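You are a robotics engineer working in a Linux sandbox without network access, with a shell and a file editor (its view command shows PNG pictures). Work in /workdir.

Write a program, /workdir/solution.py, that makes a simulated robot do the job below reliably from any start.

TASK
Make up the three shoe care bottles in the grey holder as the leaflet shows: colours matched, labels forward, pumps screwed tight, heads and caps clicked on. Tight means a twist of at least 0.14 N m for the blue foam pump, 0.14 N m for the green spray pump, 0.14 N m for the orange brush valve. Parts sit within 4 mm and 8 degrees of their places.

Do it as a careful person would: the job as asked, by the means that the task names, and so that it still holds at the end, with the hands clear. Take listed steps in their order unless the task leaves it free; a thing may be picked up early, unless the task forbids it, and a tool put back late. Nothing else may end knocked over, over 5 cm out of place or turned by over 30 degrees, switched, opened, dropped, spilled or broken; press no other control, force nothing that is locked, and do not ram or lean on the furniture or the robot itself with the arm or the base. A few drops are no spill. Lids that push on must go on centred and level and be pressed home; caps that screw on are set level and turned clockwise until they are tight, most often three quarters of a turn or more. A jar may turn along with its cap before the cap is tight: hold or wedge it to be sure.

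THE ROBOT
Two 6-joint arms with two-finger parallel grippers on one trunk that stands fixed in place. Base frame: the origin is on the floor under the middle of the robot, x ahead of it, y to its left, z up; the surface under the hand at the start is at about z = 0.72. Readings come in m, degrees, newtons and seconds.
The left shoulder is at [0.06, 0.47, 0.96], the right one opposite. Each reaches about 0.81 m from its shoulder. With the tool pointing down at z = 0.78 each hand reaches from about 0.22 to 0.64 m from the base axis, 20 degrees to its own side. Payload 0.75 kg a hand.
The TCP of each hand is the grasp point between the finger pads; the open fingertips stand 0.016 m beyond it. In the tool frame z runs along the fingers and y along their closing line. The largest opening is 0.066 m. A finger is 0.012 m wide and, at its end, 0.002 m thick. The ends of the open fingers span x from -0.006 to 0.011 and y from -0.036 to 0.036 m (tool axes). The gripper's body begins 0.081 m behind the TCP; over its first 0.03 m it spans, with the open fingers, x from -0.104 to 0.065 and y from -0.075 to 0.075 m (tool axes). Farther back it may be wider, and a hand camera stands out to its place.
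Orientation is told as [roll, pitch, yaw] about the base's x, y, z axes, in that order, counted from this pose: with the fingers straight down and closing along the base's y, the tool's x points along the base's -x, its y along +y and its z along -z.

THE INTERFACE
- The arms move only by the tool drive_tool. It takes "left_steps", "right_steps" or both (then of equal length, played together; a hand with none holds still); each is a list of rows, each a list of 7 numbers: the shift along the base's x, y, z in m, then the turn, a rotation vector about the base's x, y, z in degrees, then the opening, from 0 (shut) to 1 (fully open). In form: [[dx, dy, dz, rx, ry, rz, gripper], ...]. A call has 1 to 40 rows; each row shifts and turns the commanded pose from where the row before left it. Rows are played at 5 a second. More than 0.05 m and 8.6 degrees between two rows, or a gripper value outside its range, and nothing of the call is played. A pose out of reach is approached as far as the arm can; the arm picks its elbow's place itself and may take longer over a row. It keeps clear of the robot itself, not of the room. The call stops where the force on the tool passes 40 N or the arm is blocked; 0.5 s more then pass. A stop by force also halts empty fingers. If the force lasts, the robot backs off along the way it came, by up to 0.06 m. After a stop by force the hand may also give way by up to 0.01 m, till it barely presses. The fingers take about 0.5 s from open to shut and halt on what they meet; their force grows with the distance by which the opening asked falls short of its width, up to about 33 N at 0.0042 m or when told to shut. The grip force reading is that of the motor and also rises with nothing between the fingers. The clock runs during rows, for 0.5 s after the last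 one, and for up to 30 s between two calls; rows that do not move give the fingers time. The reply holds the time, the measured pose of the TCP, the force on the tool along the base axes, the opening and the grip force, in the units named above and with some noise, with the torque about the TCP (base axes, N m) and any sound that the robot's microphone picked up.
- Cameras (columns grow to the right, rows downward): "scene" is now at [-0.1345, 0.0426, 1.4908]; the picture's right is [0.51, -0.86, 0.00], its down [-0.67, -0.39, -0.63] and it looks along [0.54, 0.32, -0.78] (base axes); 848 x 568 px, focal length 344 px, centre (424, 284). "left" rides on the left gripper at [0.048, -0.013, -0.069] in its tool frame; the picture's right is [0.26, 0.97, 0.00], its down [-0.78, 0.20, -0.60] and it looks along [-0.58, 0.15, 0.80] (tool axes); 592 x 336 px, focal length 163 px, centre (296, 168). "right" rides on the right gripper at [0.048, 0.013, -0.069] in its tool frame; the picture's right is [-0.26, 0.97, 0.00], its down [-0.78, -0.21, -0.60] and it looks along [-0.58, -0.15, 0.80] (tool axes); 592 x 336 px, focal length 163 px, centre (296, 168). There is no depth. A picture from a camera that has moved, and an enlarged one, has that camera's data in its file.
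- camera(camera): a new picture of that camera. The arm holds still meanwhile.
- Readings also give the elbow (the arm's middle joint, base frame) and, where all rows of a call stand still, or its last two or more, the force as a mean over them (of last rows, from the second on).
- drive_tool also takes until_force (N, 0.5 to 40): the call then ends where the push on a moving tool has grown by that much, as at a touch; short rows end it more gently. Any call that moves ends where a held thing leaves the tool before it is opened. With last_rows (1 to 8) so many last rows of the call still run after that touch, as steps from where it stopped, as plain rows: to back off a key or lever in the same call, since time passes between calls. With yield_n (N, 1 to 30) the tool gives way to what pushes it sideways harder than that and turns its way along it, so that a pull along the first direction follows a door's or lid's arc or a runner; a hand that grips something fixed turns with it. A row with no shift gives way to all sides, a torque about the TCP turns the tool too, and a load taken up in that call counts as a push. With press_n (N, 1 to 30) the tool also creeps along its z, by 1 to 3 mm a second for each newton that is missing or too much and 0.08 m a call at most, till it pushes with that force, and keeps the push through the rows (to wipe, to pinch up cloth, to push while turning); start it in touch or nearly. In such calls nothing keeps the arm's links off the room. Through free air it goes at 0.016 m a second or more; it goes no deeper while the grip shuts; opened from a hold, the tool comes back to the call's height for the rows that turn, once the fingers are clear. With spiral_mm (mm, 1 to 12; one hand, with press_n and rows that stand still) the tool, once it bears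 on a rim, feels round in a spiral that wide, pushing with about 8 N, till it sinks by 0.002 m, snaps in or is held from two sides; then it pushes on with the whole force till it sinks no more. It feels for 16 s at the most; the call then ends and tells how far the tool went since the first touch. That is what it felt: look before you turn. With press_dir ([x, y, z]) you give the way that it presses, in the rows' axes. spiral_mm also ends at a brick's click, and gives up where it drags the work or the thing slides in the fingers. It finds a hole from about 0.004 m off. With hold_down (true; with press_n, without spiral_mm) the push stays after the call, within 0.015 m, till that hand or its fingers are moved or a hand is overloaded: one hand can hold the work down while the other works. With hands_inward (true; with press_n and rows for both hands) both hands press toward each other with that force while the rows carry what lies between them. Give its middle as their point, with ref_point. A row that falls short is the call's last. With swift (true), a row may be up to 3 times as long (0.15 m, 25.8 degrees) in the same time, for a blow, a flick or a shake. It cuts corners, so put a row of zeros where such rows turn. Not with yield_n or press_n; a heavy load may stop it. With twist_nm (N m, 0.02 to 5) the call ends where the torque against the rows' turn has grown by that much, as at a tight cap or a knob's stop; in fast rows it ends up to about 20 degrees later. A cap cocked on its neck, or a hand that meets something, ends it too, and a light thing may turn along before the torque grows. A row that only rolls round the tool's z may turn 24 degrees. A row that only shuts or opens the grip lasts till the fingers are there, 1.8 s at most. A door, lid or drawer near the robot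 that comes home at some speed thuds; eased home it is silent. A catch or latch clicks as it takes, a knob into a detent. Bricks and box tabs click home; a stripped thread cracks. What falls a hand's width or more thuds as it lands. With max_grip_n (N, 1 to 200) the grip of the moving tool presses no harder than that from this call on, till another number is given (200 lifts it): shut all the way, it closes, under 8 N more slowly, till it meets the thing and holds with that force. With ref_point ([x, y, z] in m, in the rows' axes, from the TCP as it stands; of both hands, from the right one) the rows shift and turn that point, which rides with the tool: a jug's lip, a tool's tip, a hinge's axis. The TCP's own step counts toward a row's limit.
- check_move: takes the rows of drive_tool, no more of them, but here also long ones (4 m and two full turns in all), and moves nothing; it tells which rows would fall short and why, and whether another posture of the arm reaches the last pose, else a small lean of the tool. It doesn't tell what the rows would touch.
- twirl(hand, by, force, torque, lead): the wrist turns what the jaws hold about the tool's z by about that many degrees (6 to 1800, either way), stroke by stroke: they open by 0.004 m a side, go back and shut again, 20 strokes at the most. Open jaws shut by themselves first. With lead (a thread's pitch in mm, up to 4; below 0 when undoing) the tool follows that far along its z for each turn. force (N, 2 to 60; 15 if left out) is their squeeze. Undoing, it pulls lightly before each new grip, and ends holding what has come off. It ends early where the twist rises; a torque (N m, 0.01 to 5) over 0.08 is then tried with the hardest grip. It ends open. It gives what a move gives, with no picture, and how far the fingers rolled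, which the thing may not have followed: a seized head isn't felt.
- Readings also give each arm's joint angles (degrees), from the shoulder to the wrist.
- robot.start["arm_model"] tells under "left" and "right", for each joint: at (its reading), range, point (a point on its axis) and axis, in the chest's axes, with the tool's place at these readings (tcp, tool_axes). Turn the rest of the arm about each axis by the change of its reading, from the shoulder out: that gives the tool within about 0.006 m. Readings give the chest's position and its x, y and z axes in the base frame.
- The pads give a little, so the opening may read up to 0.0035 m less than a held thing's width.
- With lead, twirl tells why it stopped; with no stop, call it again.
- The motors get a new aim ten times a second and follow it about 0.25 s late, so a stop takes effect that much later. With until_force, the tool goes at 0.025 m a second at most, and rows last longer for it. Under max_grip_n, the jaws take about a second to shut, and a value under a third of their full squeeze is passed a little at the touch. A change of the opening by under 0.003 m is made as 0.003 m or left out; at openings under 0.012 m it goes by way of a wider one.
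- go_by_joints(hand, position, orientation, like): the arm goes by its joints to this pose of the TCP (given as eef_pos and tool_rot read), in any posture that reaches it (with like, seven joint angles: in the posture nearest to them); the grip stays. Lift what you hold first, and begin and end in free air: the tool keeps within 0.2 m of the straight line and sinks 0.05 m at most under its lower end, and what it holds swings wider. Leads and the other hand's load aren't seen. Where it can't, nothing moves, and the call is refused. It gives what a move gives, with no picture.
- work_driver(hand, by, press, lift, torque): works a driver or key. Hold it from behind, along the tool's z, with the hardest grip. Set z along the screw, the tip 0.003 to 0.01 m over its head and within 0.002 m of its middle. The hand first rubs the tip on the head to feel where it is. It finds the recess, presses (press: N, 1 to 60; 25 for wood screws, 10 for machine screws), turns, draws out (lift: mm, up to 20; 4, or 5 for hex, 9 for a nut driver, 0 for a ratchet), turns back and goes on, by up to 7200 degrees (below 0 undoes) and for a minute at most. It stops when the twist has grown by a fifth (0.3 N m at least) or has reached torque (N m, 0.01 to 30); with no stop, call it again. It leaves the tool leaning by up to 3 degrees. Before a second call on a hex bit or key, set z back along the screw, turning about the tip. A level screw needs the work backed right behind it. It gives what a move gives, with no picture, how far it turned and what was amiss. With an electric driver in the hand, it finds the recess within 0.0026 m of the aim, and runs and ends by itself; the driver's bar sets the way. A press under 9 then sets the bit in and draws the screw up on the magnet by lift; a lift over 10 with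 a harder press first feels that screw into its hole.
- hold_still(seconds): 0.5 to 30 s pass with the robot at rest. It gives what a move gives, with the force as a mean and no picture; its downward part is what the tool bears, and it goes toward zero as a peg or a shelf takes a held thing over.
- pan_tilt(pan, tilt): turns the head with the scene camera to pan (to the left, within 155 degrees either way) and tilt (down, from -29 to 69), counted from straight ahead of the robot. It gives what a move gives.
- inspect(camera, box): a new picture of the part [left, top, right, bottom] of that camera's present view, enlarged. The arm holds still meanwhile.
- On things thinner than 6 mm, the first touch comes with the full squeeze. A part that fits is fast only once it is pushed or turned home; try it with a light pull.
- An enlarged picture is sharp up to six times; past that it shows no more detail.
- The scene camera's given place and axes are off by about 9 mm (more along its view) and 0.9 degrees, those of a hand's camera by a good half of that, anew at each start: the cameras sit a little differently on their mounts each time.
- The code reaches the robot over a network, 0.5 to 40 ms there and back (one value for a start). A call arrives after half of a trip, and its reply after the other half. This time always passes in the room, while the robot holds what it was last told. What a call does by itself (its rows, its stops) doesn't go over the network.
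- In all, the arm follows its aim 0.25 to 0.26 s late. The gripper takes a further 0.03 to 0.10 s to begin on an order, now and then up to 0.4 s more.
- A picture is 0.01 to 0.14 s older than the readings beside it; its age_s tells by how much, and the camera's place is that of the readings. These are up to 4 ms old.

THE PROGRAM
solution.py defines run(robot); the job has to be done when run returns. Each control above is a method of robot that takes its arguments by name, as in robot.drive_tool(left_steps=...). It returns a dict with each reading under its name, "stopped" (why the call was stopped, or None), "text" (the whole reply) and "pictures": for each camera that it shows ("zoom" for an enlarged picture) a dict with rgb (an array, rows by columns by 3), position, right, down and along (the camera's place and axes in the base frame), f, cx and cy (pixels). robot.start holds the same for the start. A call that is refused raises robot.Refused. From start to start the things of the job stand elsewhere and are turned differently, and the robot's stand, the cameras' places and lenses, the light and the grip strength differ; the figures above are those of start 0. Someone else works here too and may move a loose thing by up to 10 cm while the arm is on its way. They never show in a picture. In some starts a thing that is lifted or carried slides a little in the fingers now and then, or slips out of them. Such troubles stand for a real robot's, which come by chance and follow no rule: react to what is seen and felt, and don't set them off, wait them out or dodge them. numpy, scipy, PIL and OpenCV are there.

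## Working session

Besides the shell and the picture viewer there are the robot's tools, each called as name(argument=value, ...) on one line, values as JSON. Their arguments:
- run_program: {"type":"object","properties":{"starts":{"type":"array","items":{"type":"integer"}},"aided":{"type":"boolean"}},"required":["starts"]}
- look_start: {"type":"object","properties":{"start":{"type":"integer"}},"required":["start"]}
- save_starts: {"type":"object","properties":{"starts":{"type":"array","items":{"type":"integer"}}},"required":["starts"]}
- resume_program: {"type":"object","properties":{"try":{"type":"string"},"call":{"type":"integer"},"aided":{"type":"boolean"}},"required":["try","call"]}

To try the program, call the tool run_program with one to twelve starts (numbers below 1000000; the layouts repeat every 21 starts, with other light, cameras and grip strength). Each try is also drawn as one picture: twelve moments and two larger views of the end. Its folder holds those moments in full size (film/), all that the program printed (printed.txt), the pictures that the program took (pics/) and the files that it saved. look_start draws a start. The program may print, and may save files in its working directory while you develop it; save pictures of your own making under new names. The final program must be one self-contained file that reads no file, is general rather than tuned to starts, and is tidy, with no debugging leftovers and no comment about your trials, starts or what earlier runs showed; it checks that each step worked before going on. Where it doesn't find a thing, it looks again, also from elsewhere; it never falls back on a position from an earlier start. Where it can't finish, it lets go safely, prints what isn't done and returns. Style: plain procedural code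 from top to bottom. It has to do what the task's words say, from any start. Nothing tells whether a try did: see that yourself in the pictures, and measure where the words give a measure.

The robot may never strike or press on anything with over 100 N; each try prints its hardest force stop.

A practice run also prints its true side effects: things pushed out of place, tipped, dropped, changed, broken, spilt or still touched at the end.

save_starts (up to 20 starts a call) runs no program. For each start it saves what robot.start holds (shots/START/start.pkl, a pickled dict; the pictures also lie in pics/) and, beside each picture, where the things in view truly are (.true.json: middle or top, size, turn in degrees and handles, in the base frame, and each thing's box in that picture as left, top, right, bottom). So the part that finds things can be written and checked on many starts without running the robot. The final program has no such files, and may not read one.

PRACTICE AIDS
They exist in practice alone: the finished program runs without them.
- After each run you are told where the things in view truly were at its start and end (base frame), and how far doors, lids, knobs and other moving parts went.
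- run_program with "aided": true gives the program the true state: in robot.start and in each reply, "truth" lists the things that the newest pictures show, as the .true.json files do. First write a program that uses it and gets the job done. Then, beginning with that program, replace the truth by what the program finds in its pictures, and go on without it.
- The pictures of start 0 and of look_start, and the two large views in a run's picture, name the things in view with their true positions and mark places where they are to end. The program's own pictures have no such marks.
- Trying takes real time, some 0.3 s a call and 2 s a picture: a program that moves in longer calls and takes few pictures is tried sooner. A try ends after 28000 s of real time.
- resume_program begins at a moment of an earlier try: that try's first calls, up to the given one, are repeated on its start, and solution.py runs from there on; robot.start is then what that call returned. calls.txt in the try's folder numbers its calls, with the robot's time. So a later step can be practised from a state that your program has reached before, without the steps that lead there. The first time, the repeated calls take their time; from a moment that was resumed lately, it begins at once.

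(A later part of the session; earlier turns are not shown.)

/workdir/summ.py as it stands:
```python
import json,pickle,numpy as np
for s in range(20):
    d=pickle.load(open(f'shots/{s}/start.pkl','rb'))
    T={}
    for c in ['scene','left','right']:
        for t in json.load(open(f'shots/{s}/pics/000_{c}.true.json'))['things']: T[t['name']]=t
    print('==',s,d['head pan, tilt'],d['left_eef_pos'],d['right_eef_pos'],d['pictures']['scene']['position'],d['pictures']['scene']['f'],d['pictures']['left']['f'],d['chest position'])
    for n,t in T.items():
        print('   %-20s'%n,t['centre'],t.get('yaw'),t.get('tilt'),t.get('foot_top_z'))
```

View /workdir/start0/pics/000_scene.png

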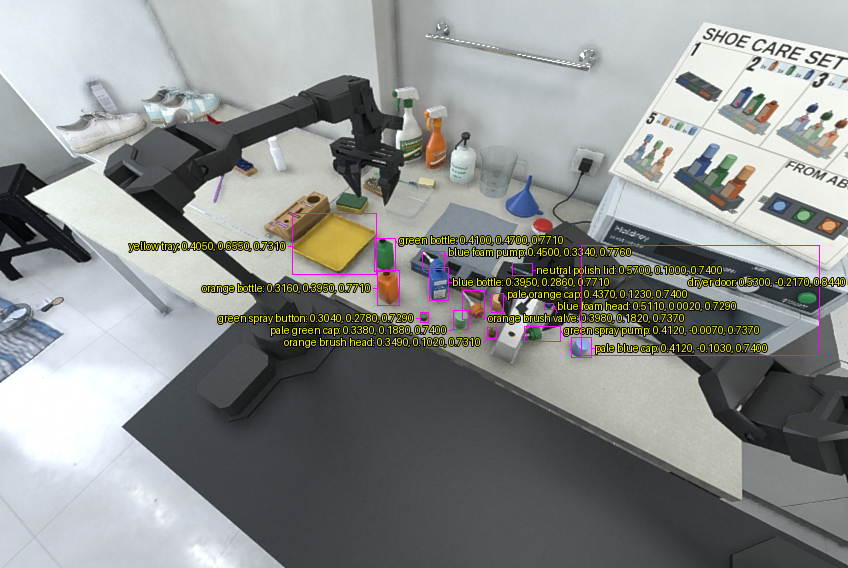

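```bash
cd /workdir && rm -f cal.pkl cal3.pkl && cat cal1.py cal5.py dimfit.py && python3 -c "
import json
d=json.load(open('shots/0/pics/000_scene.true.json')) if __import__('os').path.exists('shots/0/pics/000_scene.true.json') else None
print(json.dumps(d)[:3500])
"; ls shots/0 shots/0/pics; df -h /workdir; free -g
```

```text
from dev import *
def load_scene(s,guess=None):
    st,log=pickle.load(open(f'runs/005_start{s}/log.pkl','rb'))
    T=truth_things(st['truth']); parts=[b for b in T.values() if b.kind!='pump']
    views=[make_view(l[2]) for l in log[1:7]]
    base=make_view(log[0][2]); p0=base.pose
    c=np.array([0.42,0,0.74])
    M=np.array([frame((x,y,0)) for x in np.arange(-.04,.04,.002) for y in np.arange(-.04,.04,.002)])
    sc=best_motion(base,parts,[],M,1.5); m=M[sc.argmax()]
    for v in views+[base]: v.pose=inverse(m)@v.pose
    r=fit(views,parts,[],[mover(views+[base],p0[:3,3],12,1.2)],(6,4,3,1.5,1))
    r=fit(views,parts,[],[mover([b],b.pose[:3,3],(.3,.3,0),(0,0,.5)) for b in parts]+[mover(views+[base],base.pose[:3,3],8,1)],(2,1.5,1,1))
    print(s,'cam',tw(twist_between(p0,base.pose)),r.share.round(2))
    lid=[t for t in st['truth'] if t['name']=='neutral polish lid'][0]['centre']
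    H=thing('holder',pose=frame((lid[0]-0.1,lid[1]+0.17,.72))); K=thing('rack',pose=frame((lid[0]-0.17,lid[1]-0.05,.72)))
    for b in (H,K):
        M=np.array([motion(np.array([x,y,0,0,0,a*DEG]),b.pose[:3,3]) for x in np.arange(-.05,.05,.003) for y in np.arange(-.05,.05,.003) for a in (-6,-3,0,3,6)])
        sc=best_motion(base,[b],[],M,1.5); b.pose=M[sc.argmax()]@b.pose
    r=fit(views,[H,K],parts,[mover([b],b.pose[:3,3],(5,5,0),(0,0,3)) for b in (H,K)],(6,4,3,1.5,1))
    print(H.pose[:3,3],heading(H.pose[:3,0])/DEG,K.pose[:3,3],heading(K.pose[:3,0])/DEG,r.share)
    return Record(st=st,log=log,views=views,parts=parts,H=H,K=K,base=base)
if __name__=='__main__':
    for s in (1,3,9,22):
        t=time.time(); S=load_scene(s); print(time.time()-t)
    grid([overlay(v,S.parts+[S.H,S.K]) for v in (S.views[0],S.views[2],S.views[4],S.views[5])],2)
from dev import *
import xlib
from cal2 import mount
from scipy.optimize import least_squares
A=pickle.load(open('cal4.pkl','rb'))
def chain(h,q):
    R1=xlib.rz(q[0]); s=xlib.SH[h]; e=s+R1@xlib.ry(q[1]+xlib.BEND)@[0,0,xlib.L1]; F=R1@xlib.ry(q[1]+q[2]-np.pi/2); w=e+F[:,0]*.3
    G=F@xlib.rx(q[3]); T=G@xlib.ry(q[4]); tcp=w+T[:,0]*.2
    return np.array([s,s,e,w,w,w]),np.array([UP,R1[:,1],R1[:,1],F[:,0],G[:,1],T[:,0]]),e,w,tcp,T@xlib.rx(q[5])@xlib.TT
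def grav(h,q):
    P,Ax,e,w,tcp,R=chain(h,q); s=P[0]
    masses=[((s+e)/2,.8,2),((e+w)/2,.75,3),(w+R[:,2]*.085-R[:,0]*0.012,.75,6)]
    return np.array([sum(m*9.81*np.cross(c-P[j],-UP)@Ax[j] for c,m,top in masses if j<top) for j in range(6)])
if __name__=='__main__':
  for s,S in A.items():
    for h in ('left','right'):
        V=[v for v in S.hv if v.h==h]; rows=[];ys=[];W=[];G=[]
        for v in V:
            r=fit([v],S.parts+[S.H,S.K],[],[mover([v]+v.screens,v.pose[:3,3],15,4)],(1.5,))
            T=v.read@inverse(mount(h)); q=xlib.ik(h,T[:3,3],T[:3,:3]); P,Ax,e,w,tcp,R=chain(h,q); c=v.read[:3,3]
            J=np.c_[np.cross(Ax,c-P),Ax].T; g=grav(h,q); G.append(g); v.J=J
            rows.append(np.c_[J,np.kron(np.eye(2),R),J*g,J*np.tanh(g/np.array([1,.1,.1,.03,.03,.02]))]); ys.append(twist_between(v.read,v.pose)); W.append(np.linalg.cholesky(np.linalg.inv(r.spread+np.diag([.3*MM]*3+[.08*DEG]*3)**2)).T)
        for name,sig in (('off',[2*DEG]*6+[5*MM]*3+[.6*DEG]*3+[1e-9]*12),('sag',[2*DEG]*6+[5*MM]*3+[.6*DEG]*3+[3*DEG]*6+[1e-9]*6),('all',[2*DEG]*6+[5*MM]*3+[.6*DEG]*3+[3*DEG]*6+[1*DEG]*6)):
            X=np.vstack([w@r for w,r in zip(W,rows)]); y=np.concatenate([w@t for w,t in zip(W,ys)])
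            p=np.linalg.solve(X.T@X+np.diag(1/np.array(sig)**2),X.T@y)
            res=np.array([t-r@p for t,r in zip(ys,rows)])
            print(s,h,name,'chi',np.sqrt(np.mean((y-X@p)**2)).round(2),tw(res.std(0)),*(['off',(p[:6]/DEG).round(1),'mount',tw(p[6:12]).round(1),'sag',(p[13:18]/DEG).round(2)] if name=='sag' else ['bl',(p[19:]/DEG).round(2)] if name=='all' else []))
from dev import *
import dev
def hull_off(view,pts,pixels,normals):
    px,z=project(view,pts); px=px[z>0.012]
    return ((px[None]-pixels[:,None])*normals[:,None]).sum(-1).max(1)
def reshape(b):
    if b.kind=='fingers': b.solids=finger_shape(b.width); b.marks=[]
    else: b.solids,b.marks=shape_of(b.kind,b.colour)
def dimfit(groups,keys,reaches=(3,2,1.5,1.5,1.5),prior=2.0):
    """groups: list of (viewsets, movers); viewsets: list of (view,bodies,others)"""
    nk=len(keys)
    for reach in reaches:
        shapes={}
        def pert(b):
            key=(b.kind,b.colour,getattr(b,'width',0))
            if key not in shapes:
                L=[]
                for k in keys:
                    h=0.1 if not k.startswith('fs') else 0.003
                    D[k]+=h; c=Record(kind=b.kind,colour=b.colour,width=getattr(b,'width',0)); reshape(c); D[k]-=h
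                    L.append((h,c.solids+c.marks))
                shapes[key]=L
            return shapes[key]
        SA=np.diag([1/(prior if not k.startswith('fs') else 0.05)**2 for k in keys]); Sb=np.zeros(nk); keep=[]; allr=[]
        for vs,movers in groups:
            n=6*len(movers); A=np.zeros((n+nk,n+nk)); b=np.zeros(n+nk)
            for k,mv in enumerate(movers):
                P=np.linalg.inv(mv.spread); A[6*k:6*k+6,6*k:6*k+6]+=P; b[6*k:6*k+6]-=P@mv.twist
            for view,bodies,others in vs:
                e=edge_residuals(view,bodies,others,reach); pcs=np.array([id(p) for p in visible_edges.pieces])
                if not len(pcs): continue
                flat=np.sum(e.normals*(e.pixels-view.centre),axis=1)/view.f
                pull=np.c_[e.normals,-flat]@view.pose[:3,:3].T*(view.f/e.depth)[:,None]
                cols=[];J=[]
                for k,mv in enumerate(movers):
                    moves=np.array([any(x is m for m in mv.members) for x in bodies],float)[e.owner]-any(view is m for m in mv.members)
                    if moves.any():
                        J.append(np.c_[pull,np.cross(e.places-mv.pivot-mv.twist[:3],pull)]*moves[:,None]); cols+=range(6*k,6*k+6)
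                Jd=np.zeros((len(pull),nk))
                for body in bodies:
                    for j,p in enumerate(body.solids+body.marks):
                        sel=pcs==id(p)
                        if not sel.any(): continue
                        o0=hull_off(view,carry(body.pose,p.points),e.pixels[sel],e.normals[sel])
                        for k,(h,L) in enumerate(pert(body)):
                            if not np.allclose(L[j].points,p.points,atol=1e-8):
                                q=L[j].points; vis=project(view,carry(body.pose,p.points))[1]>0.012
                                px=project(view,carry(body.pose,p.points))[0]; px2=project(view,carry(body.pose,q))[0]
                                o=((px[None]-e.pixels[sel][:,None])*e.normals[sel][:,None]).sum(-1); o[:,~vis]=-1e9
                                w=np.exp((o-o.max(1,keepdims=True))/0.02)/(np.linalg.norm(px[None]-e.pixels[sel][:,None],axis=-1)+.5); w/=w.sum(1,keepdims=True)
                                Jd[sel,k]=(w*((px2-px)[None]*e.normals[sel][:,None]).sum(-1)).sum(1)/h
                J=np.hstack(J+[Jd]); cols+=range(n,n+nk); ok=~np.isnan(e.miss)
                gate=np.maximum(.7,.4*reach*e.scale)[ok]; m=e.miss[ok]; J=J[ok]
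                w=1/(1+(m/gate)**2)**2/np.hypot(1,.5*e.scale[ok])**2
                A[np.ix_(cols,cols)]+=J.T*w@J; b[cols]+=J.T*w@m; allr.append(np.abs(m))
            Ai=np.linalg.inv(A[:n,:n]); B=A[:n,n:]
            SA+=A[n:,n:]-B.T@Ai@B; Sb+=b[n:]-B.T@Ai@b[:n]; keep.append((Ai,B,b[:n]))
        d=np.linalg.solve(SA,Sb)*1.3
        for k,x in zip(keys,d): D[k]+=x
        for (vs,movers),(Ai,B,b) in zip(groups,keep):
            st=Ai@(b-B@d)
            for k,mv in enumerate(movers):
                m=motion(st[6*k:6*k+6],mv.pivot+mv.twist[:3]); mv.twist=mv.twist+st[6*k:6*k+6]
                for x in mv.members: x.pose=m@x.pose
            for x in {id(x):x for v,bs,o in vs for x in bs}.values(): reshape(x)
        print('med',np.median(np.concatenate(allr)).round(3),'step',np.abs(d).max().round(2),flush=True)
    print(', '.join(f'{k}={D[k]:.2f}({s:.2f})' for k,s in zip(keys,np.sqrt(np.diag(np.linalg.inv(SA))))))
{"time_s": 0.0, "things": [{"name": "blue bottle", "centre": [0.395, 0.286, 0.771], "size": [0.042, 0.042, 0.102], "yaw": -48.0, "tilt": 0, "foot_top_z": [0.72, 0.822], "box": [429, 267, 448, 300]}, {"name": "green bottle", "centre": [0.41, 0.47, 0.771], "size": [0.042, 0.042, 0.102], "yaw": 89.0, "tilt": 0, "foot_top_z": [0.72, 0.822], "box": [374, 238, 395, 271]}, {"name": "orange bottle", "centre": [0.316, 0.395, 0.771], "size": [0.042, 0.042, 0.102], "yaw": 174.0, "tilt": 0, "foot_top_z": [0.72, 0.822], "box": [377, 270, 399, 305]}, {"name": "blue foam pump", "centre": [0.45, 0.334, 0.776], "size": [0.035, 0.035, 0.104], "yaw": 164.0, "tilt": 87, "foot_top_z": [0.751, 0.801], "box": [422, 251, 444, 269]}, {"name": "blue foam head", "centre": [0.511, 0.002, 0.729], "size": [0.021, 0.021, 0.018], "yaw": 158.0, "tilt": 0, "foot_top_z": [0.72, 0.738], "box":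 [544, 303, 553, 309]}, {"name": "pale blue cap", "centre": [0.412, -0.103, 0.74], "size": [0.035, 0.034, 0.04], "yaw": -171.0, "tilt": 0, "foot_top_z": [0.72, 0.76], "box": [571, 337, 591, 357]}, {"name": "green spray pump", "centre": [0.412, -0.007, 0.737], "size": [0.035, 0.035, 0.104], "yaw": -43.0, "tilt": 90, "foot_top_z": [0.72, 0.755], "box": [524, 326, 560, 341]}, {"name": "green spray button", "centre": [0.304, 0.278, 0.729], "size": [0.021, 0.021, 0.018], "yaw": 141.0, "tilt": 0, "foot_top_z": [0.72, 0.738], "box": [420, 312, 428, 322]}, {"name": "pale green cap", "centre": [0.338, 0.188, 0.74], "size": [0.035, 0.034, 0.04], "yaw": 95.0, "tilt": 0, "foot_top_z": [0.72, 0.76], "box": [453, 310, 468, 329]}, {"name": "orange brush valve", "centre": [0.398, 0.182, 0.737], "size": [0.035, 0.035, 0.104], "yaw": 57.0, "tilt": 90, "foot_top_z": [0.72, 0.755], "box": [462, 290, 484, 319]}, {"name": "orange brush head", "centre": [0.349, 0.102, 0.731], "size": [0.021, 0.021, 0.022], "yaw": -7.0, "tilt": 0, "foot_top_z": [0.72, 0.742], "box": [487, 327, 496, 338]}, {"name": "pale orange cap", "centre": [0.437, 0.123, 0.74], "size": [0.035, 0.034, 0.04], "yaw": -10.0, "tilt": 0, "foot_top_z": [0.72, 0.76], "box": [491, 293, 503, 312]}, {"name": "neutral polish lid", "centre": [0.57, 0.1, 0.74], "size": [0.074, 0.074, 0.01], "yaw": -80.0, "tilt": 0, "foot_top_z": [0.735, 0.745], "box": [512, 263, 532, 275]}, {"name": "neutral polish tin", "centre": [0.57, 0.1, 0.731], "size": [0.066, 0.066, 0.021], "yaw": -80.0, "tilt": 0, "foot_top_z": [0.72, 0.741]}, {"name": "dryer door", "centre": [0.53, -0.217, 0.844], "handles": [[0.49, -0.047, 0.848]], "moves": "turns", "axis": [0.0, 0.0, 1.0], "pivot": [0.524, -0.438, 0.732], "now": 0.0, "shut_open": [0.0, 110.0], "box": [581, 245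, 819, 355]}, {"name": "yellow tray", "centre": [0.405, 0.655, 0.731], "size": [0.19, 0.195, 0.022], "yaw": -90.0, "tilt": 0, "foot_top_z": [0.72, 0.742], "box": [292, 213, 376, 274]}]}
shots/0:
pics
start.pkl

shots/0/pics:
000_left.json
000_left.png
000_left.true.json
000_right.json
000_right.png
000_right.true.json
000_scene.json
000_scene.png
000_scene.true.json
Filesystem      Size  Used Avail Use% Mounted on
/dev/vda        252G  3.3G   78G   4% /
               total        used        free      shared  buff/cache   available
Mem:               3           0           2           0           1           3
Swap:              0           0           0
```

```bash
cd /workdir && python3 summ.py | cut -c1-260; ls runs/005_start1/pics | head -20
```

```text
== 0 [30.4, 51.0] [0.3374, 0.4274, 1.0435] [0.2833, 0.0382, 0.9392] [-0.1345  0.0426  1.4908] 343.6 162.8 [0.0001, 0.0001, 0.9599]
   blue bottle          [0.395, 0.286, 0.771] -48.0 0 [0.72, 0.822]
   green bottle         [0.41, 0.47, 0.771] 89.0 0 [0.72, 0.822]
   orange bottle        [0.316, 0.395, 0.771] 174.0 0 [0.72, 0.822]
   blue foam pump       [0.45, 0.334, 0.776] 164.0 87 [0.751, 0.801]
   blue foam head       [0.511, 0.002, 0.729] 158.0 0 [0.72, 0.738]
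   pale blue cap        [0.412, -0.103, 0.74] -171.0 0 [0.72, 0.76]
   green spray pump     [0.412, -0.007, 0.737] -43.0 90 [0.72, 0.755]
   green spray button   [0.304, 0.278, 0.729] 141.0 0 [0.72, 0.738]
   pale green cap       [0.338, 0.188, 0.74] 95.0 0 [0.72, 0.76]
   orange brush valve   [0.398, 0.182, 0.737] 57.0 90 [0.72, 0.755]
   orange brush head    [0.349, 0.102, 0.731] -7.0 0 [0.72, 0.742]
   pale orange cap      [0.437, 0.123, 0.74] -10.0 0 [0.72, 0.76]
   neutral polish lid   [0.57, 0.1, 0.74] -80.0 0 [0.735, 0.745]
   neutral polish tin   [0.57, 0.1, 0.731] -80.0 0 [0.72, 0.741]
   dryer door           [0.53, -0.217, 0.844] None None None
   yellow tray          [0.405, 0.655, 0.731] -90.0 0 [0.72, 0.742]
== 1 [-10.4, 51.1] [0.3347, 0.1124, 1.0268] [0.359, -0.2143, 1.0498] [-0.1245 -0.0152  1.4907] 405.4 162.8 [0.0001, -0.0001, 0.9599]
   blue bottle          [0.312, -0.006, 0.771] 137.0 0 [0.72, 0.822]
   green bottle         [0.328, 0.149, 0.771] 166.0 0 [0.72, 0.822]
   orange bottle        [0.421, 0.154, 0.771] 18.0 0 [0.72, 0.822]
   blue foam pump       [0.343, -0.189, 0.737] 162.0 90 [0.72, 0.755]
   blue foam head       [0.393, -0.103, 0.729] 95.0 0 [0.72, 0.738]
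   pale blue cap        [0.315, -0.11, 0.74] -72.0 0 [0.72, 0.76]
   green spray pump     [0.526, 0.023, 0.737] 167.0 88 [0.712, 0.761]
   green spray button   [0.387, -0.047, 0.729] 37.0 0 [0.72, 0.738]
   pale green cap       [0.444, -0.17, 0.74] 66.0 0 [0.72, 0.76]
   orange brush valve   [0.558, -0.06, 0.74] -24.0 89 [0.719, 0.761]
   orange brush head    [0.447, -0.329, 0.731] -60.0 0 [0.72, 0.742]
   pale orange cap      [0.319, -0.369, 0.74] 140.0 0 [0.72, 0.76]
   neutral polish lid   [0.57, -0.2, 0.74] -80.0 0 [0.735, 0.745]
   neutral polish tin   [0.57, -0.2, 0.731] -80.0 0 [0.72, 0.741]
   yellow tray          [0.405, 0.355, 0.731] -90.0 0 [0.72, 0.742]
   dryer door           [0.53, -0.517, 0.844] None None None
== 2 [-5.9, 59.9] [0.3839, 0.2786, 1.0725] [0.2863, -0.0145, 0.9408] [-0.1342 -0.0075  1.4786] 368.6 162.8 [0.0001, 0.0, 0.96]
   blue bottle          [0.371, 0.339, 0.771] 120.0 0 [0.72, 0.822]
   green bottle         [0.356, 0.223, 0.771] 26.0 0 [0.72, 0.822]
   orange bottle        [0.387, 0.117, 0.771] -85.0 0 [0.72, 0.822]
   blue foam pump       [0.483, 0.145, 0.757] 145.0 120 [0.712, 0.802]
   blue foam head       [0.348, 0.04, 0.729] -60.0 0 [0.72, 0.738]
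   pale blue cap        [0.302, -0.196, 0.74] 20.0 0 [0.72, 0.76]
   green spray pump     [0.412, -0.157, 0.737] -45.0 90 [0.72, 0.755]
   green spray button   [0.494, -0.175, 0.729] -126.0 0 [0.72, 0.738]
   pale green cap       [0.279, 0.233, 0.74] -115.0 0 [0.72, 0.76]
   orange brush valve   [0.411, 0.224, 0.736] -25.0 86 [0.708, 0.764]
   orange brush head    [0.297, 0.03, 0.731] -147.0 0 [0.72, 0.742]
   pale orange cap      [0.325, 0.092, 0.74] -12.0 0 [0.72, 0.76]
   neutral polish lid   [0.57, -0.05, 0.74] -80.0 0 [0.735, 0.745]
   neutral polish tin   [0.57, -0.05, 0.731] -80.0 0 [0.72, 0.741]
   yellow tray          [0.405, 0.505, 0.731] -90.0 0 [0.72, 0.742]
   black polish lid     [0.66, -0.08, 0.74] -110.0 0 [0.735, 0.745]
== 3 [-21.0, 60.0] [0.3463, 0.0669, 0.993] [0.3464, -0.2336, 1.0234] [-0.1388 -0.0261  1.4784] 331.7 162.8 [-0.0001, 0.0001, 0.96]
   blue bottle          [0.329, 0.093, 0.771] -70.0 0 [0.72, 0.822]
   green bottle         [0.489, 0.201, 0.771] -158.0 0 [0.72, 0.822]
   orange bottle        [0.392, 0.176, 0.771] -50.0 0 [0.72, 0.822]
   blue foam pump       [0.371, -0.154, 0.737] 84.0 90 [0.72, 0.755]
   blue foam head       [0.338, -0.049, 0.729] 111.0 0 [0.72, 0.738]
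   pale blue cap        [0.459, 0.084, 0.74] 28.0 0 [0.72, 0.76]
   green spray pump     [0.431, -0.09, 0.737] -30.0 90 [0.72, 0.755]
   green spray button   [0.329, -0.313, 0.729] -88.0 0 [0.72, 0.738]
   pale green cap       [0.442, -0.153, 0.74] -62.0 0 [0.72, 0.76]
   orange brush valve   [0.535, -0.162, 0.737] 161.0 90 [0.72, 0.755]
   orange brush head    [0.39, 0.07, 0.731] 157.0 0 [0.72, 0.742]
   pale orange cap      [0.392, -0.009, 0.74] 8.0 0 [0.72, 0.76]
   neutral polish lid   [0.62, -0.2, 0.74] -80.0 0 [0.735, 0.745]
   yellow tray          [0.455, 0.355, 0.731] -90.0 0 [0.72, 0.742]
   neutral polish tin   [0.62, -0.2, 0.731] -80.0 0 [0.72, 0.741]
   dryer door           [0.58, -0.517, 0.844] None None None
== 4 [-7.6, 46.3] [0.338, 0.1016, 1.0074] [0.3506, -0.2267, 1.0104] [-0.1187 -0.0117  1.4979] 437.0 162.8 [0.0002, -0.0001, 0.96]
   blue bottle          [0.448, 0.22, 0.771] 143.0 0 [0.72, 0.822]
   green bottle         [0.555, 0.22, 0.771] -1.0 0 [0.72, 0.822]
   orange bottle        [0.361, 0.241, 0.771] 84.0 0 [0.72, 0.822]
   blue foam pump       [0.585, -0.237, 0.737] 176.0 90 [0.72, 0.755]
   blue foam head       [0.38, -0.276, 0.729] -176.0 0 [0.72, 0.738]
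   pale blue cap        [0.358, 0.078, 0.74] -42.0 0 [0.72, 0.76]
   green spray pump     [0.343, -0.111, 0.736] 107.0 86 [0.715, 0.757]
   green spray button   [0.411, -0.014, 0.729] -59.0 0 [0.72, 0.738]
   pale green cap       [0.406, -0.323, 0.74] 82.0 0 [0.72, 0.76]
   orange brush valve   [0.521, -0.131, 0.737] 27.0 90 [0.72, 0.755]
   orange brush head    [0.409, 0.149, 0.731] -69.0 0 [0.72, 0.742]
   pale orange cap      [0.338, 0.005, 0.74] -131.0 0 [0.72, 0.76]
   dryer door           [0.58, -0.467, 0.844] None None None
   neutral polish lid   [0.62, -0.15, 0.74] -80.0 0 [0.735, 0.745]
   dryer dial           [0.576, -0.55, 0.988] None None None
   neutral polish tin   [0.62, -0.15, 0.731] -80.0 0 [0.72, 0.741]
== 5 [-7.1, 62.7] [0.4383, 0.3374, 1.0372] [0.3442, -0.0743, 1.0188] [-0.1382 -0.0086  1.4751] 341.7 162.8 [0.0001, -0.0001, 0.9599]
   blue bottle          [0.519, 0.31, 0.771] 132.0 0 [0.72, 0.822]
   green bottle         [0.406, 0.243, 0.771] -1.0 0 [0.72, 0.822]
   orange bottle        [0.391, 0.123, 0.771] 131.0 0 [0.72, 0.822]
   blue foam pump       [0.616, 0.084, 0.741] 64.0 90 [0.723, 0.758]
   blue foam head       [0.321, 0.115, 0.729] 162.0 0 [0.72, 0.738]
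   pale blue cap        [0.324, 0.261, 0.74] -85.0 0 [0.72, 0.76]
   green spray pump     [0.355, 0.006, 0.737] -115.0 90 [0.72, 0.755]
   green spray button   [0.427, 0.021, 0.729] -84.0 0 [0.72, 0.738]
   pale green cap       [0.35, -0.08, 0.74] 58.0 0 [0.72, 0.76]
   orange brush valve   [0.359, -0.104, 0.736] 93.0 87 [0.708, 0.763]
   orange brush head    [0.516, 0.244, 0.731] 124.0 0 [0.72, 0.742]
   pale orange cap      [0.532, -0.088, 0.74] 168.0 0 [0.72, 0.76]
   yellow tray          [0.455, 0.455, 0.731] -90.0 0 [0.72, 0.742]
   neutral polish lid   [0.62, -0.1, 0.74] -80.0 0 [0.735, 0.745]
   spare plastic tub    [0.71, 0.34, 0.751] -87.0 0 [0.72, 0.782]
   sponge               [0.63, 0.52, 0.736] None None None
== 6 [17.3, 51.1] [0.3723, 0.1894, 0.97] [0.3416, -0.0844, 0.9658] [-0.1267  0.0249  1.4908] 332.0 162.8 [0.0001, 0.0001, 0.9602]
   blue bottle          [0.524, 0.24, 0.771] 107.0 0 [0.72, 0.822]
   green bottle         [0.411, 0.032, 0.771] 135.0 0 [0.72, 0.822]
   orange bottle        [0.415, 0.186, 0.771] -112.0 0 [0.72, 0.822]
   blue foam pump       [0.415, -0.151, 0.737] -18.0 90 [0.72, 0.755]
   blue foam head       [0.572, -0.256, 0.729] 30.0 0 [0.72, 0.738]
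   pale blue cap        [0.426, -0.044, 0.74] 28.0 0 [0.72, 0.76]
   green spray pump     [0.573, -0.06, 0.737] -176.0 89 [0.713, 0.761]
   green spray button   [0.51, -0.129, 0.729] -82.0 0 [0.72, 0.738]
   pale green cap       [0.509, -0.273, 0.74] 48.0 0 [0.72, 0.76]
   orange brush valve   [0.602, 0.068, 0.74] -6.0 89 [0.718, 0.762]
   orange brush head    [0.449, -0.296, 0.731] 139.0 0 [0.72, 0.742]
   pale orange cap      [0.357, -0.04, 0.74] -96.0 0 [0.72, 0.76]
   yellow tray          [0.455, 0.405, 0.731] -90.0 0 [0.72, 0.742]
   neutral polish lid   [0.62, -0.15, 0.74] -80.0 0 [0.735, 0.745]
   neutral polish tin   [0.62, -0.15, 0.731] -80.0 0 [0.72, 0.741]
   spare plastic tub    [0.71, 0.29, 0.751] -87.0 0 [0.72, 0.782]
== 7 [-0.8, 63.7] [0.4502, 0.2479, 0.9689] [0.334, -0.1142, 0.9915] [-1.3910e-01 -9.0000e-04  1.4739e+00] 388.9 162.8 [-0.0001, 0.0001, 0.9599]
   blue bottle          [0.397, 0.179, 0.771] 150.0 0 [0.72, 0.822]
   green bottle         [0.362, 0.311, 0.771] -89.0 0 [0.72, 0.822]
   orange bottle        [0.326, 0.096, 0.771] -48.0 0 [0.72, 0.822]
   blue foam pump       [0.52, 0.071, 0.737] 175.0 90 [0.713, 0.762]
   blue foam head       [0.366, -0.084, 0.729] -126.0 0 [0.72, 0.738]
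   pale blue cap        [0.305, 0.196, 0.74] 51.0 0 [0.72, 0.76]
   green spray pump     [0.33, -0.238, 0.737] 88.0 90 [0.72, 0.755]
   green spray button   [0.276, -0.06, 0.729] -174.0 0 [0.72, 0.738]
   pale green cap       [0.397, -0.239, 0.74] -20.0 0 [0.72, 0.76]
   orange brush valve   [0.411, 0.098, 0.737] 7.0 90 [0.718, 0.757]
   orange brush head    [0.518, -0.185, 0.731] -134.0 0 [0.72, 0.742]
   pale orange cap      [0.353, -0.02, 0.74] 125.0 0 [0.72, 0.76]
   yellow tray          [0.405, 0.455, 0.731] -90.0 0 [0.72, 0.742]
   spare plastic tub    [0.66, 0.34, 0.751] -87.0 0 [0.72, 0.782]
   neutral polish lid   [0.57, -0.1, 0.74] -80.0 0 [0.735, 0.745]
   neutral polish tin   [0.57, -0.1, 0.731] -80.0 0 [0.72, 0.741]
== 8 [-5.4, 58.4] [0.3596, 0.213, 1.0617] [0.2823, -0.0572, 1.0214] [-0.1321 -0.007   1.4806] 434.7 162.8 [0.0, -0.0001, 0.9599]
   blue bottle          [0.346, 0.223, 0.771] 89.0 0 [0.72, 0.822]
   green bottle         [0.373, 0.285, 0.771] 4.0 0 [0.72, 0.822]
   orange bottle        [0.457, 0.357, 0.771] -32.0 0 [0.72, 0.822]
   blue foam pump       [0.321, -0.014, 0.737] -175.0 90 [0.72, 0.755]
   blue foam head       [0.345, 0.152, 0.729] -24.0 0 [0.72, 0.738]
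   pale blue cap        [0.355, 0.079, 0.74] -103.0 0 [0.72, 0.76]
   green spray pump     [0.267, -0.092, 0.737] -94.0 90 [0.72, 0.755]
   green spray button   [0.408, 0.215, 0.729] -118.0 0 [0.72, 0.738]
   pale green cap       [0.396, -0.191, 0.74] -74.0 0 [0.72, 0.76]
   orange brush valve   [0.519, 0.131, 0.737] 173.0 90 [0.713, 0.762]
   orange brush head    [0.457, -0.161, 0.731] 138.0 0 [0.72, 0.742]
   pale orange cap      [0.257, 0.058, 0.74] 153.0 0 [0.72, 0.76]
   neutral polish lid   [0.57, -0.05, 0.74] -80.0 0 [0.735, 0.745]
   neutral polish tin   [0.57, -0.05, 0.731] -80.0 0 [0.72, 0.741]
   dryer door           [0.53, -0.367, 0.844] None None None
   yellow tray          [0.405, 0.505, 0.731] -90.0 0 [0.72, 0.742]
== 9 [-2.3, 52.1] [0.3389, 0.0995, 1.0192] [0.3602, -0.2654, 0.9811] [-0.1242 -0.0033  1.4892] 366.4 162.8 [0.0, -0.0, 0.96]
   blue bottle          [0.366, 0.198, 0.771] 150.0 0 [0.72, 0.822]
   green bottle         [0.482, 0.202, 0.771] -14.0 0 [0.72, 0.822]
   orange bottle        [0.295, 0.154, 0.771] 22.0 0 [0.72, 0.822]
   blue foam pump       [0.325, -0.129, 0.736] 101.0 87 [0.711, 0.761]
   blue foam head       [0.493, -0.191, 0.729] -123.0 0 [0.72, 0.738]
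   pale blue cap        [0.394, 0.11, 0.74] 44.0 0 [0.72, 0.76]
   green spray pump     [0.395, -0.314, 0.737] -35.0 90 [0.72, 0.755]
   green spray button   [0.414, -0.175, 0.729] -32.0 0 [0.72, 0.738]
   pale green cap       [0.338, -0.335, 0.74] 18.0 0 [0.72, 0.76]
   orange brush valve   [0.343, -0.197, 0.736] -56.0 87 [0.711, 0.761]
   orange brush head    [0.425, 0.176, 0.731] -179.0 0 [0.72, 0.742]
   pale orange cap      [0.337, -0.05, 0.74] -109.0 0 [0.72, 0.76]
   neutral polish lid   [0.57, -0.2, 0.74] -80.0 0 [0.735, 0.745]
   dryer door           [0.53, -0.517, 0.844] None None None
   neutral polish tin   [0.57, -0.2, 0.731] -80.0 0 [0.72, 0.741]
   black polish lid     [0.66, -0.23, 0.74] -110.0 0 [0.735, 0.745]
== 10 [-5.5, 56.6] [0.3441, 0.078, 1.0238] [0.3221, -0.1461, 1.0565] [-0.1299 -0.0073  1.483 ] 440.5 162.8 [0.0, 0.0, 0.96]
   blue bottle          [0.447, 0.095, 0.771] 176.0 0 [0.72, 0.822]
   green bottle         [0.561, 0.245, 0.771] -113.0 0 [0.72, 0.822]
   orange bottle        [0.454, 0.243, 0.771] -155.0 0 [0.72, 0.822]
   blue foam pump       [0.548, -0.151, 0.737] 175.0 90 [0.72, 0.755]
   blue foam head       [0.574, -0.24, 0.729] -103.0 0 [0.72, 0.738]
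   pale blue cap        [0.632, -0.253, 0.74] -34.0 0 [0.72, 0.76]
   green spray pump     [0.427, -0.236, 0.737] 9.0 90 [0.72, 0.755]
   green spray button   [0.391, 0.187, 0.729] -115.0 0 [0.72, 0.738]
   pale green cap       [0.404, -0.107, 0.74] 154.0 0 [0.72, 0.76]
   orange brush valve   [0.395, 0.018, 0.737] -176.0 90 [0.72, 0.755]
   orange brush head    [0.399, 0.137, 0.731] -91.0 0 [0.72, 0.742]
   pale orange cap      [0.491, -0.022, 0.74] -155.0 0 [0.72, 0.76]
== 11 [2.9, 52.6] [0.3395, 0.0974, 0.986] [0.3424, -0.2398, 1.0325] [-0.1248  0.0042  1.4885] 354.2 162.8 [-0.0, -0.0002, 0.9599]
   blue bottle          [0.415, 0.106, 0.771] -146.0 0 [0.72, 0.822]
   green bottle         [0.469, 0.193, 0.771] 78.0 0 [0.72, 0.822]
   orange bottle        [0.398, 0.235, 0.771] 20.0 0 [0.72, 0.822]
   blue foam pump       [0.419, -0.283, 0.737] -177.0 90 [0.72, 0.755]
   blue foam head       [0.387, -0.121, 0.729] -64.0 0 [0.72, 0.738]
   pale blue cap        [0.343, 0.076, 0.74] -18.0 0 [0.72, 0.76]
   green spray pump     [0.618, -0.068, 0.736] -44.0 87 [0.711, 0.761]
   green spray button   [0.564, -0.329, 0.729] 58.0 0 [0.72, 0.738]
   pale green cap       [0.33, -0.019, 0.74] -113.0 0 [0.72, 0.76]
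   orange brush valve   [0.393, -0.128, 0.744] 53.0 104 [0.708, 0.78]
   orange brush head    [0.346, 0.142, 0.731] -145.0 0 [0.72, 0.742]
   pale orange cap      [0.43, -0.046, 0.74] -89.0 0 [0.72, 0.76]
   dryer door           [0.58, -0.467, 0.844] None None None
   dryer dial           [0.576, -0.55, 0.988] None None None
   neutral polish lid   [0.618, -0.151, 0.74] -79.0 0 [0.735, 0.745]
   neutral polish tin   [0.618, -0.151, 0.731] -79.0 0 [0.72, 0.741]
== 12 [-17.6, 42.4] [0.392, 0.1406, 0.9739] [0.3827, -0.1658, 0.9835] [-0.1186 -0.0279  1.5042] 356.6 162.8 [0.0, 0.0002, 0.9599]
   blue bottle          [0.455, -0.052, 0.771] 168.0 0 [0.72, 0.822]
   green bottle         [0.538, 0.219, 0.771] 117.0 0 [0.72, 0.822]
   orange bottle        [0.451, 0.178, 0.771] 19.0 0 [0.72, 0.822]
   blue foam pump       [0.568, 0.113, 0.734] -160.0 78 [0.701, 0.766]
   blue foam head       [0.375, -0.005, 0.729] 120.0 0 [0.72, 0.738]
   pale blue cap        [0.361, 0.177, 0.74] 8.0 0 [0.72, 0.76]
   green spray pump     [0.375, 0.059, 0.737] -95.0 90 [0.72, 0.755]
   green spray button   [0.399, -0.103, 0.729] -93.0 0 [0.72, 0.738]
   pale green cap       [0.537, -0.278, 0.74] -45.0 0 [0.72, 0.76]
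   orange brush valve   [0.337, -0.134, 0.737] -43.0 90 [0.72, 0.755]
   orange brush head    [0.505, -0.134, 0.731] 174.0 0 [0.72, 0.742]
   pale orange cap      [0.449, 0.089, 0.74] -56.0 0 [0.72, 0.76]
   neutral polish lid   [0.62, -0.15, 0.74] -80.0 0 [0.735, 0.745]
   neutral polish tin   [0.62, -0.15, 0.731] -80.0 0 [0.72, 0.741]
   yellow tray          [0.455, 0.405, 0.731] -90.0 0 [0.72, 0.742]
   dryer door           [0.58, -0.467, 0.844] None None None
== 13 [-21.5, 61.3] [0.3536, 0.005, 1.008] [0.4309, -0.3198, 0.9655] [-0.1407 -0.0262  1.4768] 393.7 162.8 [-0.0001, -0.0002, 0.9599]
   blue bottle          [0.306, -0.041, 0.771] -123.0 0 [0.72, 0.822]
   green bottle         [0.491, 0.185, 0.771] 169.0 0 [0.72, 0.822]
   orange bottle        [0.381, 0.101, 0.771] -120.0 0 [0.72, 0.822]
   blue foam pump       [0.329, 0.075, 0.736] 4.0 86 [0.708, 0.764]
   blue foam head       [0.387, -0.166, 0.729] -90.0 0 [0.72, 0.738]
   pale blue cap        [0.372, 0.027, 0.74] 91.0 0 [0.72, 0.76]
   green spray pump     [0.337, -0.316, 0.737] 141.0 90 [0.72, 0.755]
   green spray button   [0.473, -0.304, 0.729] 34.0 0 [0.72, 0.738]
   pale green cap       [0.297, 0.043, 0.74] 55.0 0 [0.72, 0.76]
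   orange brush valve   [0.332, -0.114, 0.737] 174.0 90 [0.72, 0.755]
   orange brush head    [0.393, 0.195, 0.731] -70.0 0 [0.72, 0.742]
   pale orange cap      [0.295, 0.117, 0.74] -176.0 0 [0.72, 0.76]
   dryer door           [0.53, -0.517, 0.844] None None None
   neutral polish lid   [0.57, -0.2, 0.74] -80.0 0 [0.735, 0.745]
   dryer dial           [0.526, -0.6, 0.988] None None None
   neutral polish tin   [0.57, -0.2, 0.731] -80.0 0 [0.72, 0.741]
== 14 [2.7, 57.1] [0.3291, 0.1281, 1.006] [0.326, -0.1352, 1.0465] [-0.1302  0.0036  1.4823] 385.4 162.8 [0.0002, -0.0, 0.96]
   blue bottle          [0.408, 0.221, 0.771] 164.0 0 [0.72, 0.822]
   green bottle         [0.57, 0.233, 0.771] 52.0 0 [0.72, 0.822]
   orange bottle        [0.483, 0.156, 0.771] -50.0 0 [0.72, 0.822]
   blue foam pump       [0.529, -0.154, 0.737] -5.0 90 [0.72, 0.755]
   blue foam head       [0.482, -0.277, 0.729] -180.0 0 [0.72, 0.738]
   pale blue cap        [0.413, 0.146, 0.74] 4.0 0 [0.72, 0.76]
   green spray pump     [0.468, 0.0, 0.741] -155.0 96 [0.715, 0.766]
   green spray button   [0.381, 0.016, 0.729] 81.0 0 [0.72, 0.738]
   pale green cap       [0.55, -0.326, 0.74] -47.0 0 [0.72, 0.76]
   orange brush valve   [0.418, -0.101, 0.736] -93.0 86 [0.715, 0.757]
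   orange brush head    [0.45, 0.034, 0.731] 54.0 0 [0.72, 0.742]
   pale orange cap      [0.368, -0.141, 0.74] 66.0 0 [0.72, 0.76]
   yellow tray          [0.505, 0.405, 0.731] -90.0 0 [0.72, 0.742]
== 15 [8.2, 62.3] [0.3699, 0.1942, 1.0097] [0.3316, -0.122, 1.0438] [-0.1378  0.01    1.4756] 403.7 162.8 [-0.0002, -0.0001, 0.96]
   blue bottle          [0.383, 0.268, 0.771] -173.0 0 [0.72, 0.822]
   green bottle         [0.337, 0.185, 0.771] -148.0 0 [0.72, 0.822]
   orange bottle        [0.462, 0.309, 0.771] -30.0 0 [0.72, 0.822]
   blue foam pump       [0.488, 0.008, 0.765] 85.0 52 [0.715, 0.814]
   blue foam head       [0.479, -0.083, 0.729] -167.0 0 [0.72, 0.738]
   pale blue cap        [0.365, 0.025, 0.74] -179.0 0 [0.72, 0.76]
   green spray pump     [0.385, 0.119, 0.737] 34.0 90 [0.72, 0.755]
   green spray button   [0.289, 0.1, 0.729] 149.0 0 [0.72, 0.738]
   pale green cap       [0.373, -0.064, 0.74] -62.0 0 [0.72, 0.76]
   orange brush valve   [0.4, -0.214, 0.737] -51.0 90 [0.72, 0.755]
   orange brush head    [0.317, 0.312, 0.731] 45.0 0 [0.72, 0.742]
   pale orange cap      [0.533, 0.3, 0.74] -29.0 0 [0.72, 0.76]
   neutral polish lid   [0.57, -0.1, 0.74] -80.0 0 [0.735, 0.745]
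   yellow tray          [0.405, 0.455, 0.731] -90.0 0 [0.72, 0.742]
   neutral polish tin   [0.57, -0.1, 0.731] -80.0 0 [0.72, 0.741]
   dryer door           [0.53, -0.417, 0.844] None None None
== 16 [5.2, 58.2] [0.3652, 0.204, 1.0187] [0.3448, -0.0722, 0.9977] [-0.132   0.0068  1.4808] 402.8 162.8 [0.0, -0.0001, 0.96]
   blue bottle          [0.338, 0.305, 0.771] 91.0 0 [0.72, 0.822]
   green bottle         [0.333, 0.171, 0.771] -90.0 0 [0.72, 0.822]
   orange bottle        [0.499, 0.302, 0.771] -165.0 0 [0.72, 0.822]
   blue foam pump       [0.542, 0.042, 0.742] -102.0 100 [0.715, 0.77]
   blue foam head       [0.284, -0.24, 0.729] -38.0 0 [0.72, 0.738]
   pale blue cap        [0.281, 0.055, 0.74] 143.0 0 [0.72, 0.76]
   green spray pump     [0.36, 0.1, 0.737] -105.0 90 [0.72, 0.755]
   green spray button   [0.345, 0.235, 0.729] -8.0 0 [0.72, 0.738]
   pale green cap       [0.388, -0.266, 0.74] 26.0 0 [0.72, 0.76]
   orange brush valve   [0.52, -0.189, 0.737] 0.0 90 [0.72, 0.755]
   orange brush head    [0.384, -0.066, 0.731] -60.0 0 [0.72, 0.742]
   pale orange cap      [0.37, 0.007, 0.74] -66.0 0 [0.72, 0.76]
   neutral polish lid   [0.57, -0.1, 0.74] -80.0 0 [0.735, 0.745]
   neutral polish tin   [0.57, -0.1, 0.731] -80.0 0 [0.72, 0.741]
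   yellow tray          [0.405, 0.455, 0.731] -90.0 0 [0.72, 0.742]
   black polish lid     [0.66, -0.13, 0.74] -110.0 0 [0.735, 0.745]
== 17 [14.7, 54.0] [0.3455, 0.3477, 1.0721] [0.2875, -0.0077, 1.0634] [-0.129   0.0204  1.4865] 381.7 162.8 [-0.0001, -0.0002, 0.96]
   blue bottle          [0.302, 0.27, 0.771] 90.0 0 [0.72, 0.822]
   green bottle         [0.513, 0.483, 0.771] 29.0 0 [0.72, 0.822]
   orange bottle        [0.37, 0.465, 0.771] -15.0 0 [0.72, 0.822]
   blue foam pump       [0.33, 0.282, 0.736] -168.0 87 [0.711, 0.761]
   blue foam head       [0.365, 0.35, 0.729] -32.0 0 [0.72, 0.738]
   pale blue cap        [0.287, 0.34, 0.74] -96.0 0 [0.72, 0.76]
   green spray pump     [0.451, 0.012, 0.737] 13.0 90 [0.72, 0.755]
   green spray button   [0.381, 0.52, 0.729] -151.0 0 [0.72, 0.738]
   pale green cap       [0.322, 0.207, 0.74] 162.0 0 [0.72, 0.76]
   orange brush valve   [0.569, 0.253, 0.741] 161.0 90 [0.723, 0.758]
   orange brush head    [0.47, -0.049, 0.731] -147.0 0 [0.72, 0.742]
   pale orange cap      [0.382, -0.06, 0.74] 141.0 0 [0.72, 0.76]
   dryer door           [0.53, -0.217, 0.844] None None None
   neutral polish lid   [0.57, 0.1, 0.74] -80.0 0 [0.735, 0.745]
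== 18 [-16.6, 57.3] [0.3605, 0.2119, 0.9631] [0.3317, -0.1198, 1.05] [-0.1337 -0.0219  1.482 ] 329.3 162.8 [-0.0002, 0.0, 0.9602]
   blue bottle          [0.334, 0.178, 0.771] 8.0 0 [0.72, 0.822]
   green bottle         [0.439, 0.276, 0.771] -157.0 0 [0.72, 0.822]
   orange bottle        [0.333, 0.245, 0.771] -73.0 0 [0.72, 0.822]
   blue foam pump       [0.391, -0.231, 0.737] -62.0 90 [0.72, 0.755]
   blue foam head       [0.287, 0.063, 0.729] -22.0 0 [0.72, 0.738]
   pale blue cap        [0.366, 0.008, 0.74] 157.0 0 [0.72, 0.76]
   green spray pump     [0.531, -0.004, 0.741] -8.0 90 [0.723, 0.758]
   green spray button   [0.38, -0.058, 0.729] -88.0 0 [0.72, 0.738]
   pale green cap       [0.465, -0.216, 0.74] -21.0 0 [0.72, 0.76]
   orange brush valve   [0.399, 0.112, 0.736] -14.0 86 [0.715, 0.757]
   orange brush head    [0.391, 0.138, 0.731] 69.0 0 [0.72, 0.742]
   pale orange cap      [0.356, 0.079, 0.74] 52.0 0 [0.72, 0.76]
   yellow tray          [0.405, 0.455, 0.731] -90.0 0 [0.72, 0.742]
   neutral polish lid   [0.57, -0.1, 0.74] -80.0 0 [0.735, 0.745]
   spare plastic tub    [0.66, 0.34, 0.751] -87.0 0 [0.72, 0.782]
   grey cloth           [0.657, 0.108, 0.722] None None None
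== 19 [-25.6, 51.3] [0.352, 0.0233, 1.0135] [0.4271, -0.3878, 1.0041] [-0.1315 -0.0362  1.4903] 331.7 162.8 [-0.0002, -0.0001, 0.9599]
   blue bottle          [0.336, 0.157, 0.771] -179.0 0 [0.72, 0.822]
   green bottle         [0.343, 0.079, 0.771] -82.0 0 [0.72, 0.822]
   orange bottle        [0.319, -0.081, 0.771] -23.0 0 [0.72, 0.822]
   blue foam pump       [0.376, -0.363, 0.737] 125.0 90 [0.72, 0.755]
   blue foam head       [0.38, -0.056, 0.729] 166.0 0 [0.72, 0.738]
   pale blue cap        [0.502, -0.321, 0.74] -134.0 0 [0.72, 0.76]
   green spray pump     [0.4, -0.125, 0.737] 104.0 90 [0.72, 0.755]
   green spray button   [0.524, 0.152, 0.729] 91.0 0 [0.72, 0.738]
   pale green cap       [0.437, -0.331, 0.74] 78.0 0 [0.72, 0.76]
   orange brush valve   [0.476, -0.185, 0.737] 88.0 90 [0.714, 0.761]
   orange brush head    [0.47, 0.202, 0.731] -49.0 0 [0.72, 0.742]
   pale orange cap      [0.365, -0.002, 0.74] 174.0 0 [0.72, 0.76]
   dryer door           [0.53, -0.517, 0.844] None None None
   dryer dial           [0.526, -0.6, 0.988] None None None
   dryer start key      [0.532, -0.688, 0.996] None None None
   care set leaflet     [0.724, -0.524, 1.163] -111.0 0 [1.03, 1.295]
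000_left.json
000_left.png
000_right.json
000_right.png
000_scene.json
000_scene.png
005_scene.json
005_scene.png
006_zoom.json
006_zoom.png
007_zoom.json
007_zoom.png
008_zoom.json
008_zoom.png
009_zoom.json
009_zoom.png
010_zoom.json
010_zoom.png
011_zoom.json
011_zoom.png
```

```bash
cd /workdir && python3 - <<'E'
import pickle,cv2,numpy as np
ims=[]
for s in (1,3):
    st,log=pickle.load(open(f'runs/005_start{s}/log.pkl','rb'))
    for k in (1,3): ims.append(log[k][2]['rgb'][...,::-1])
cv2.imwrite('v/a.png',np.vstack([np.hstack(ims[:2]),np.hstack(ims[2:])]))
E
```

```text
(no output)
```

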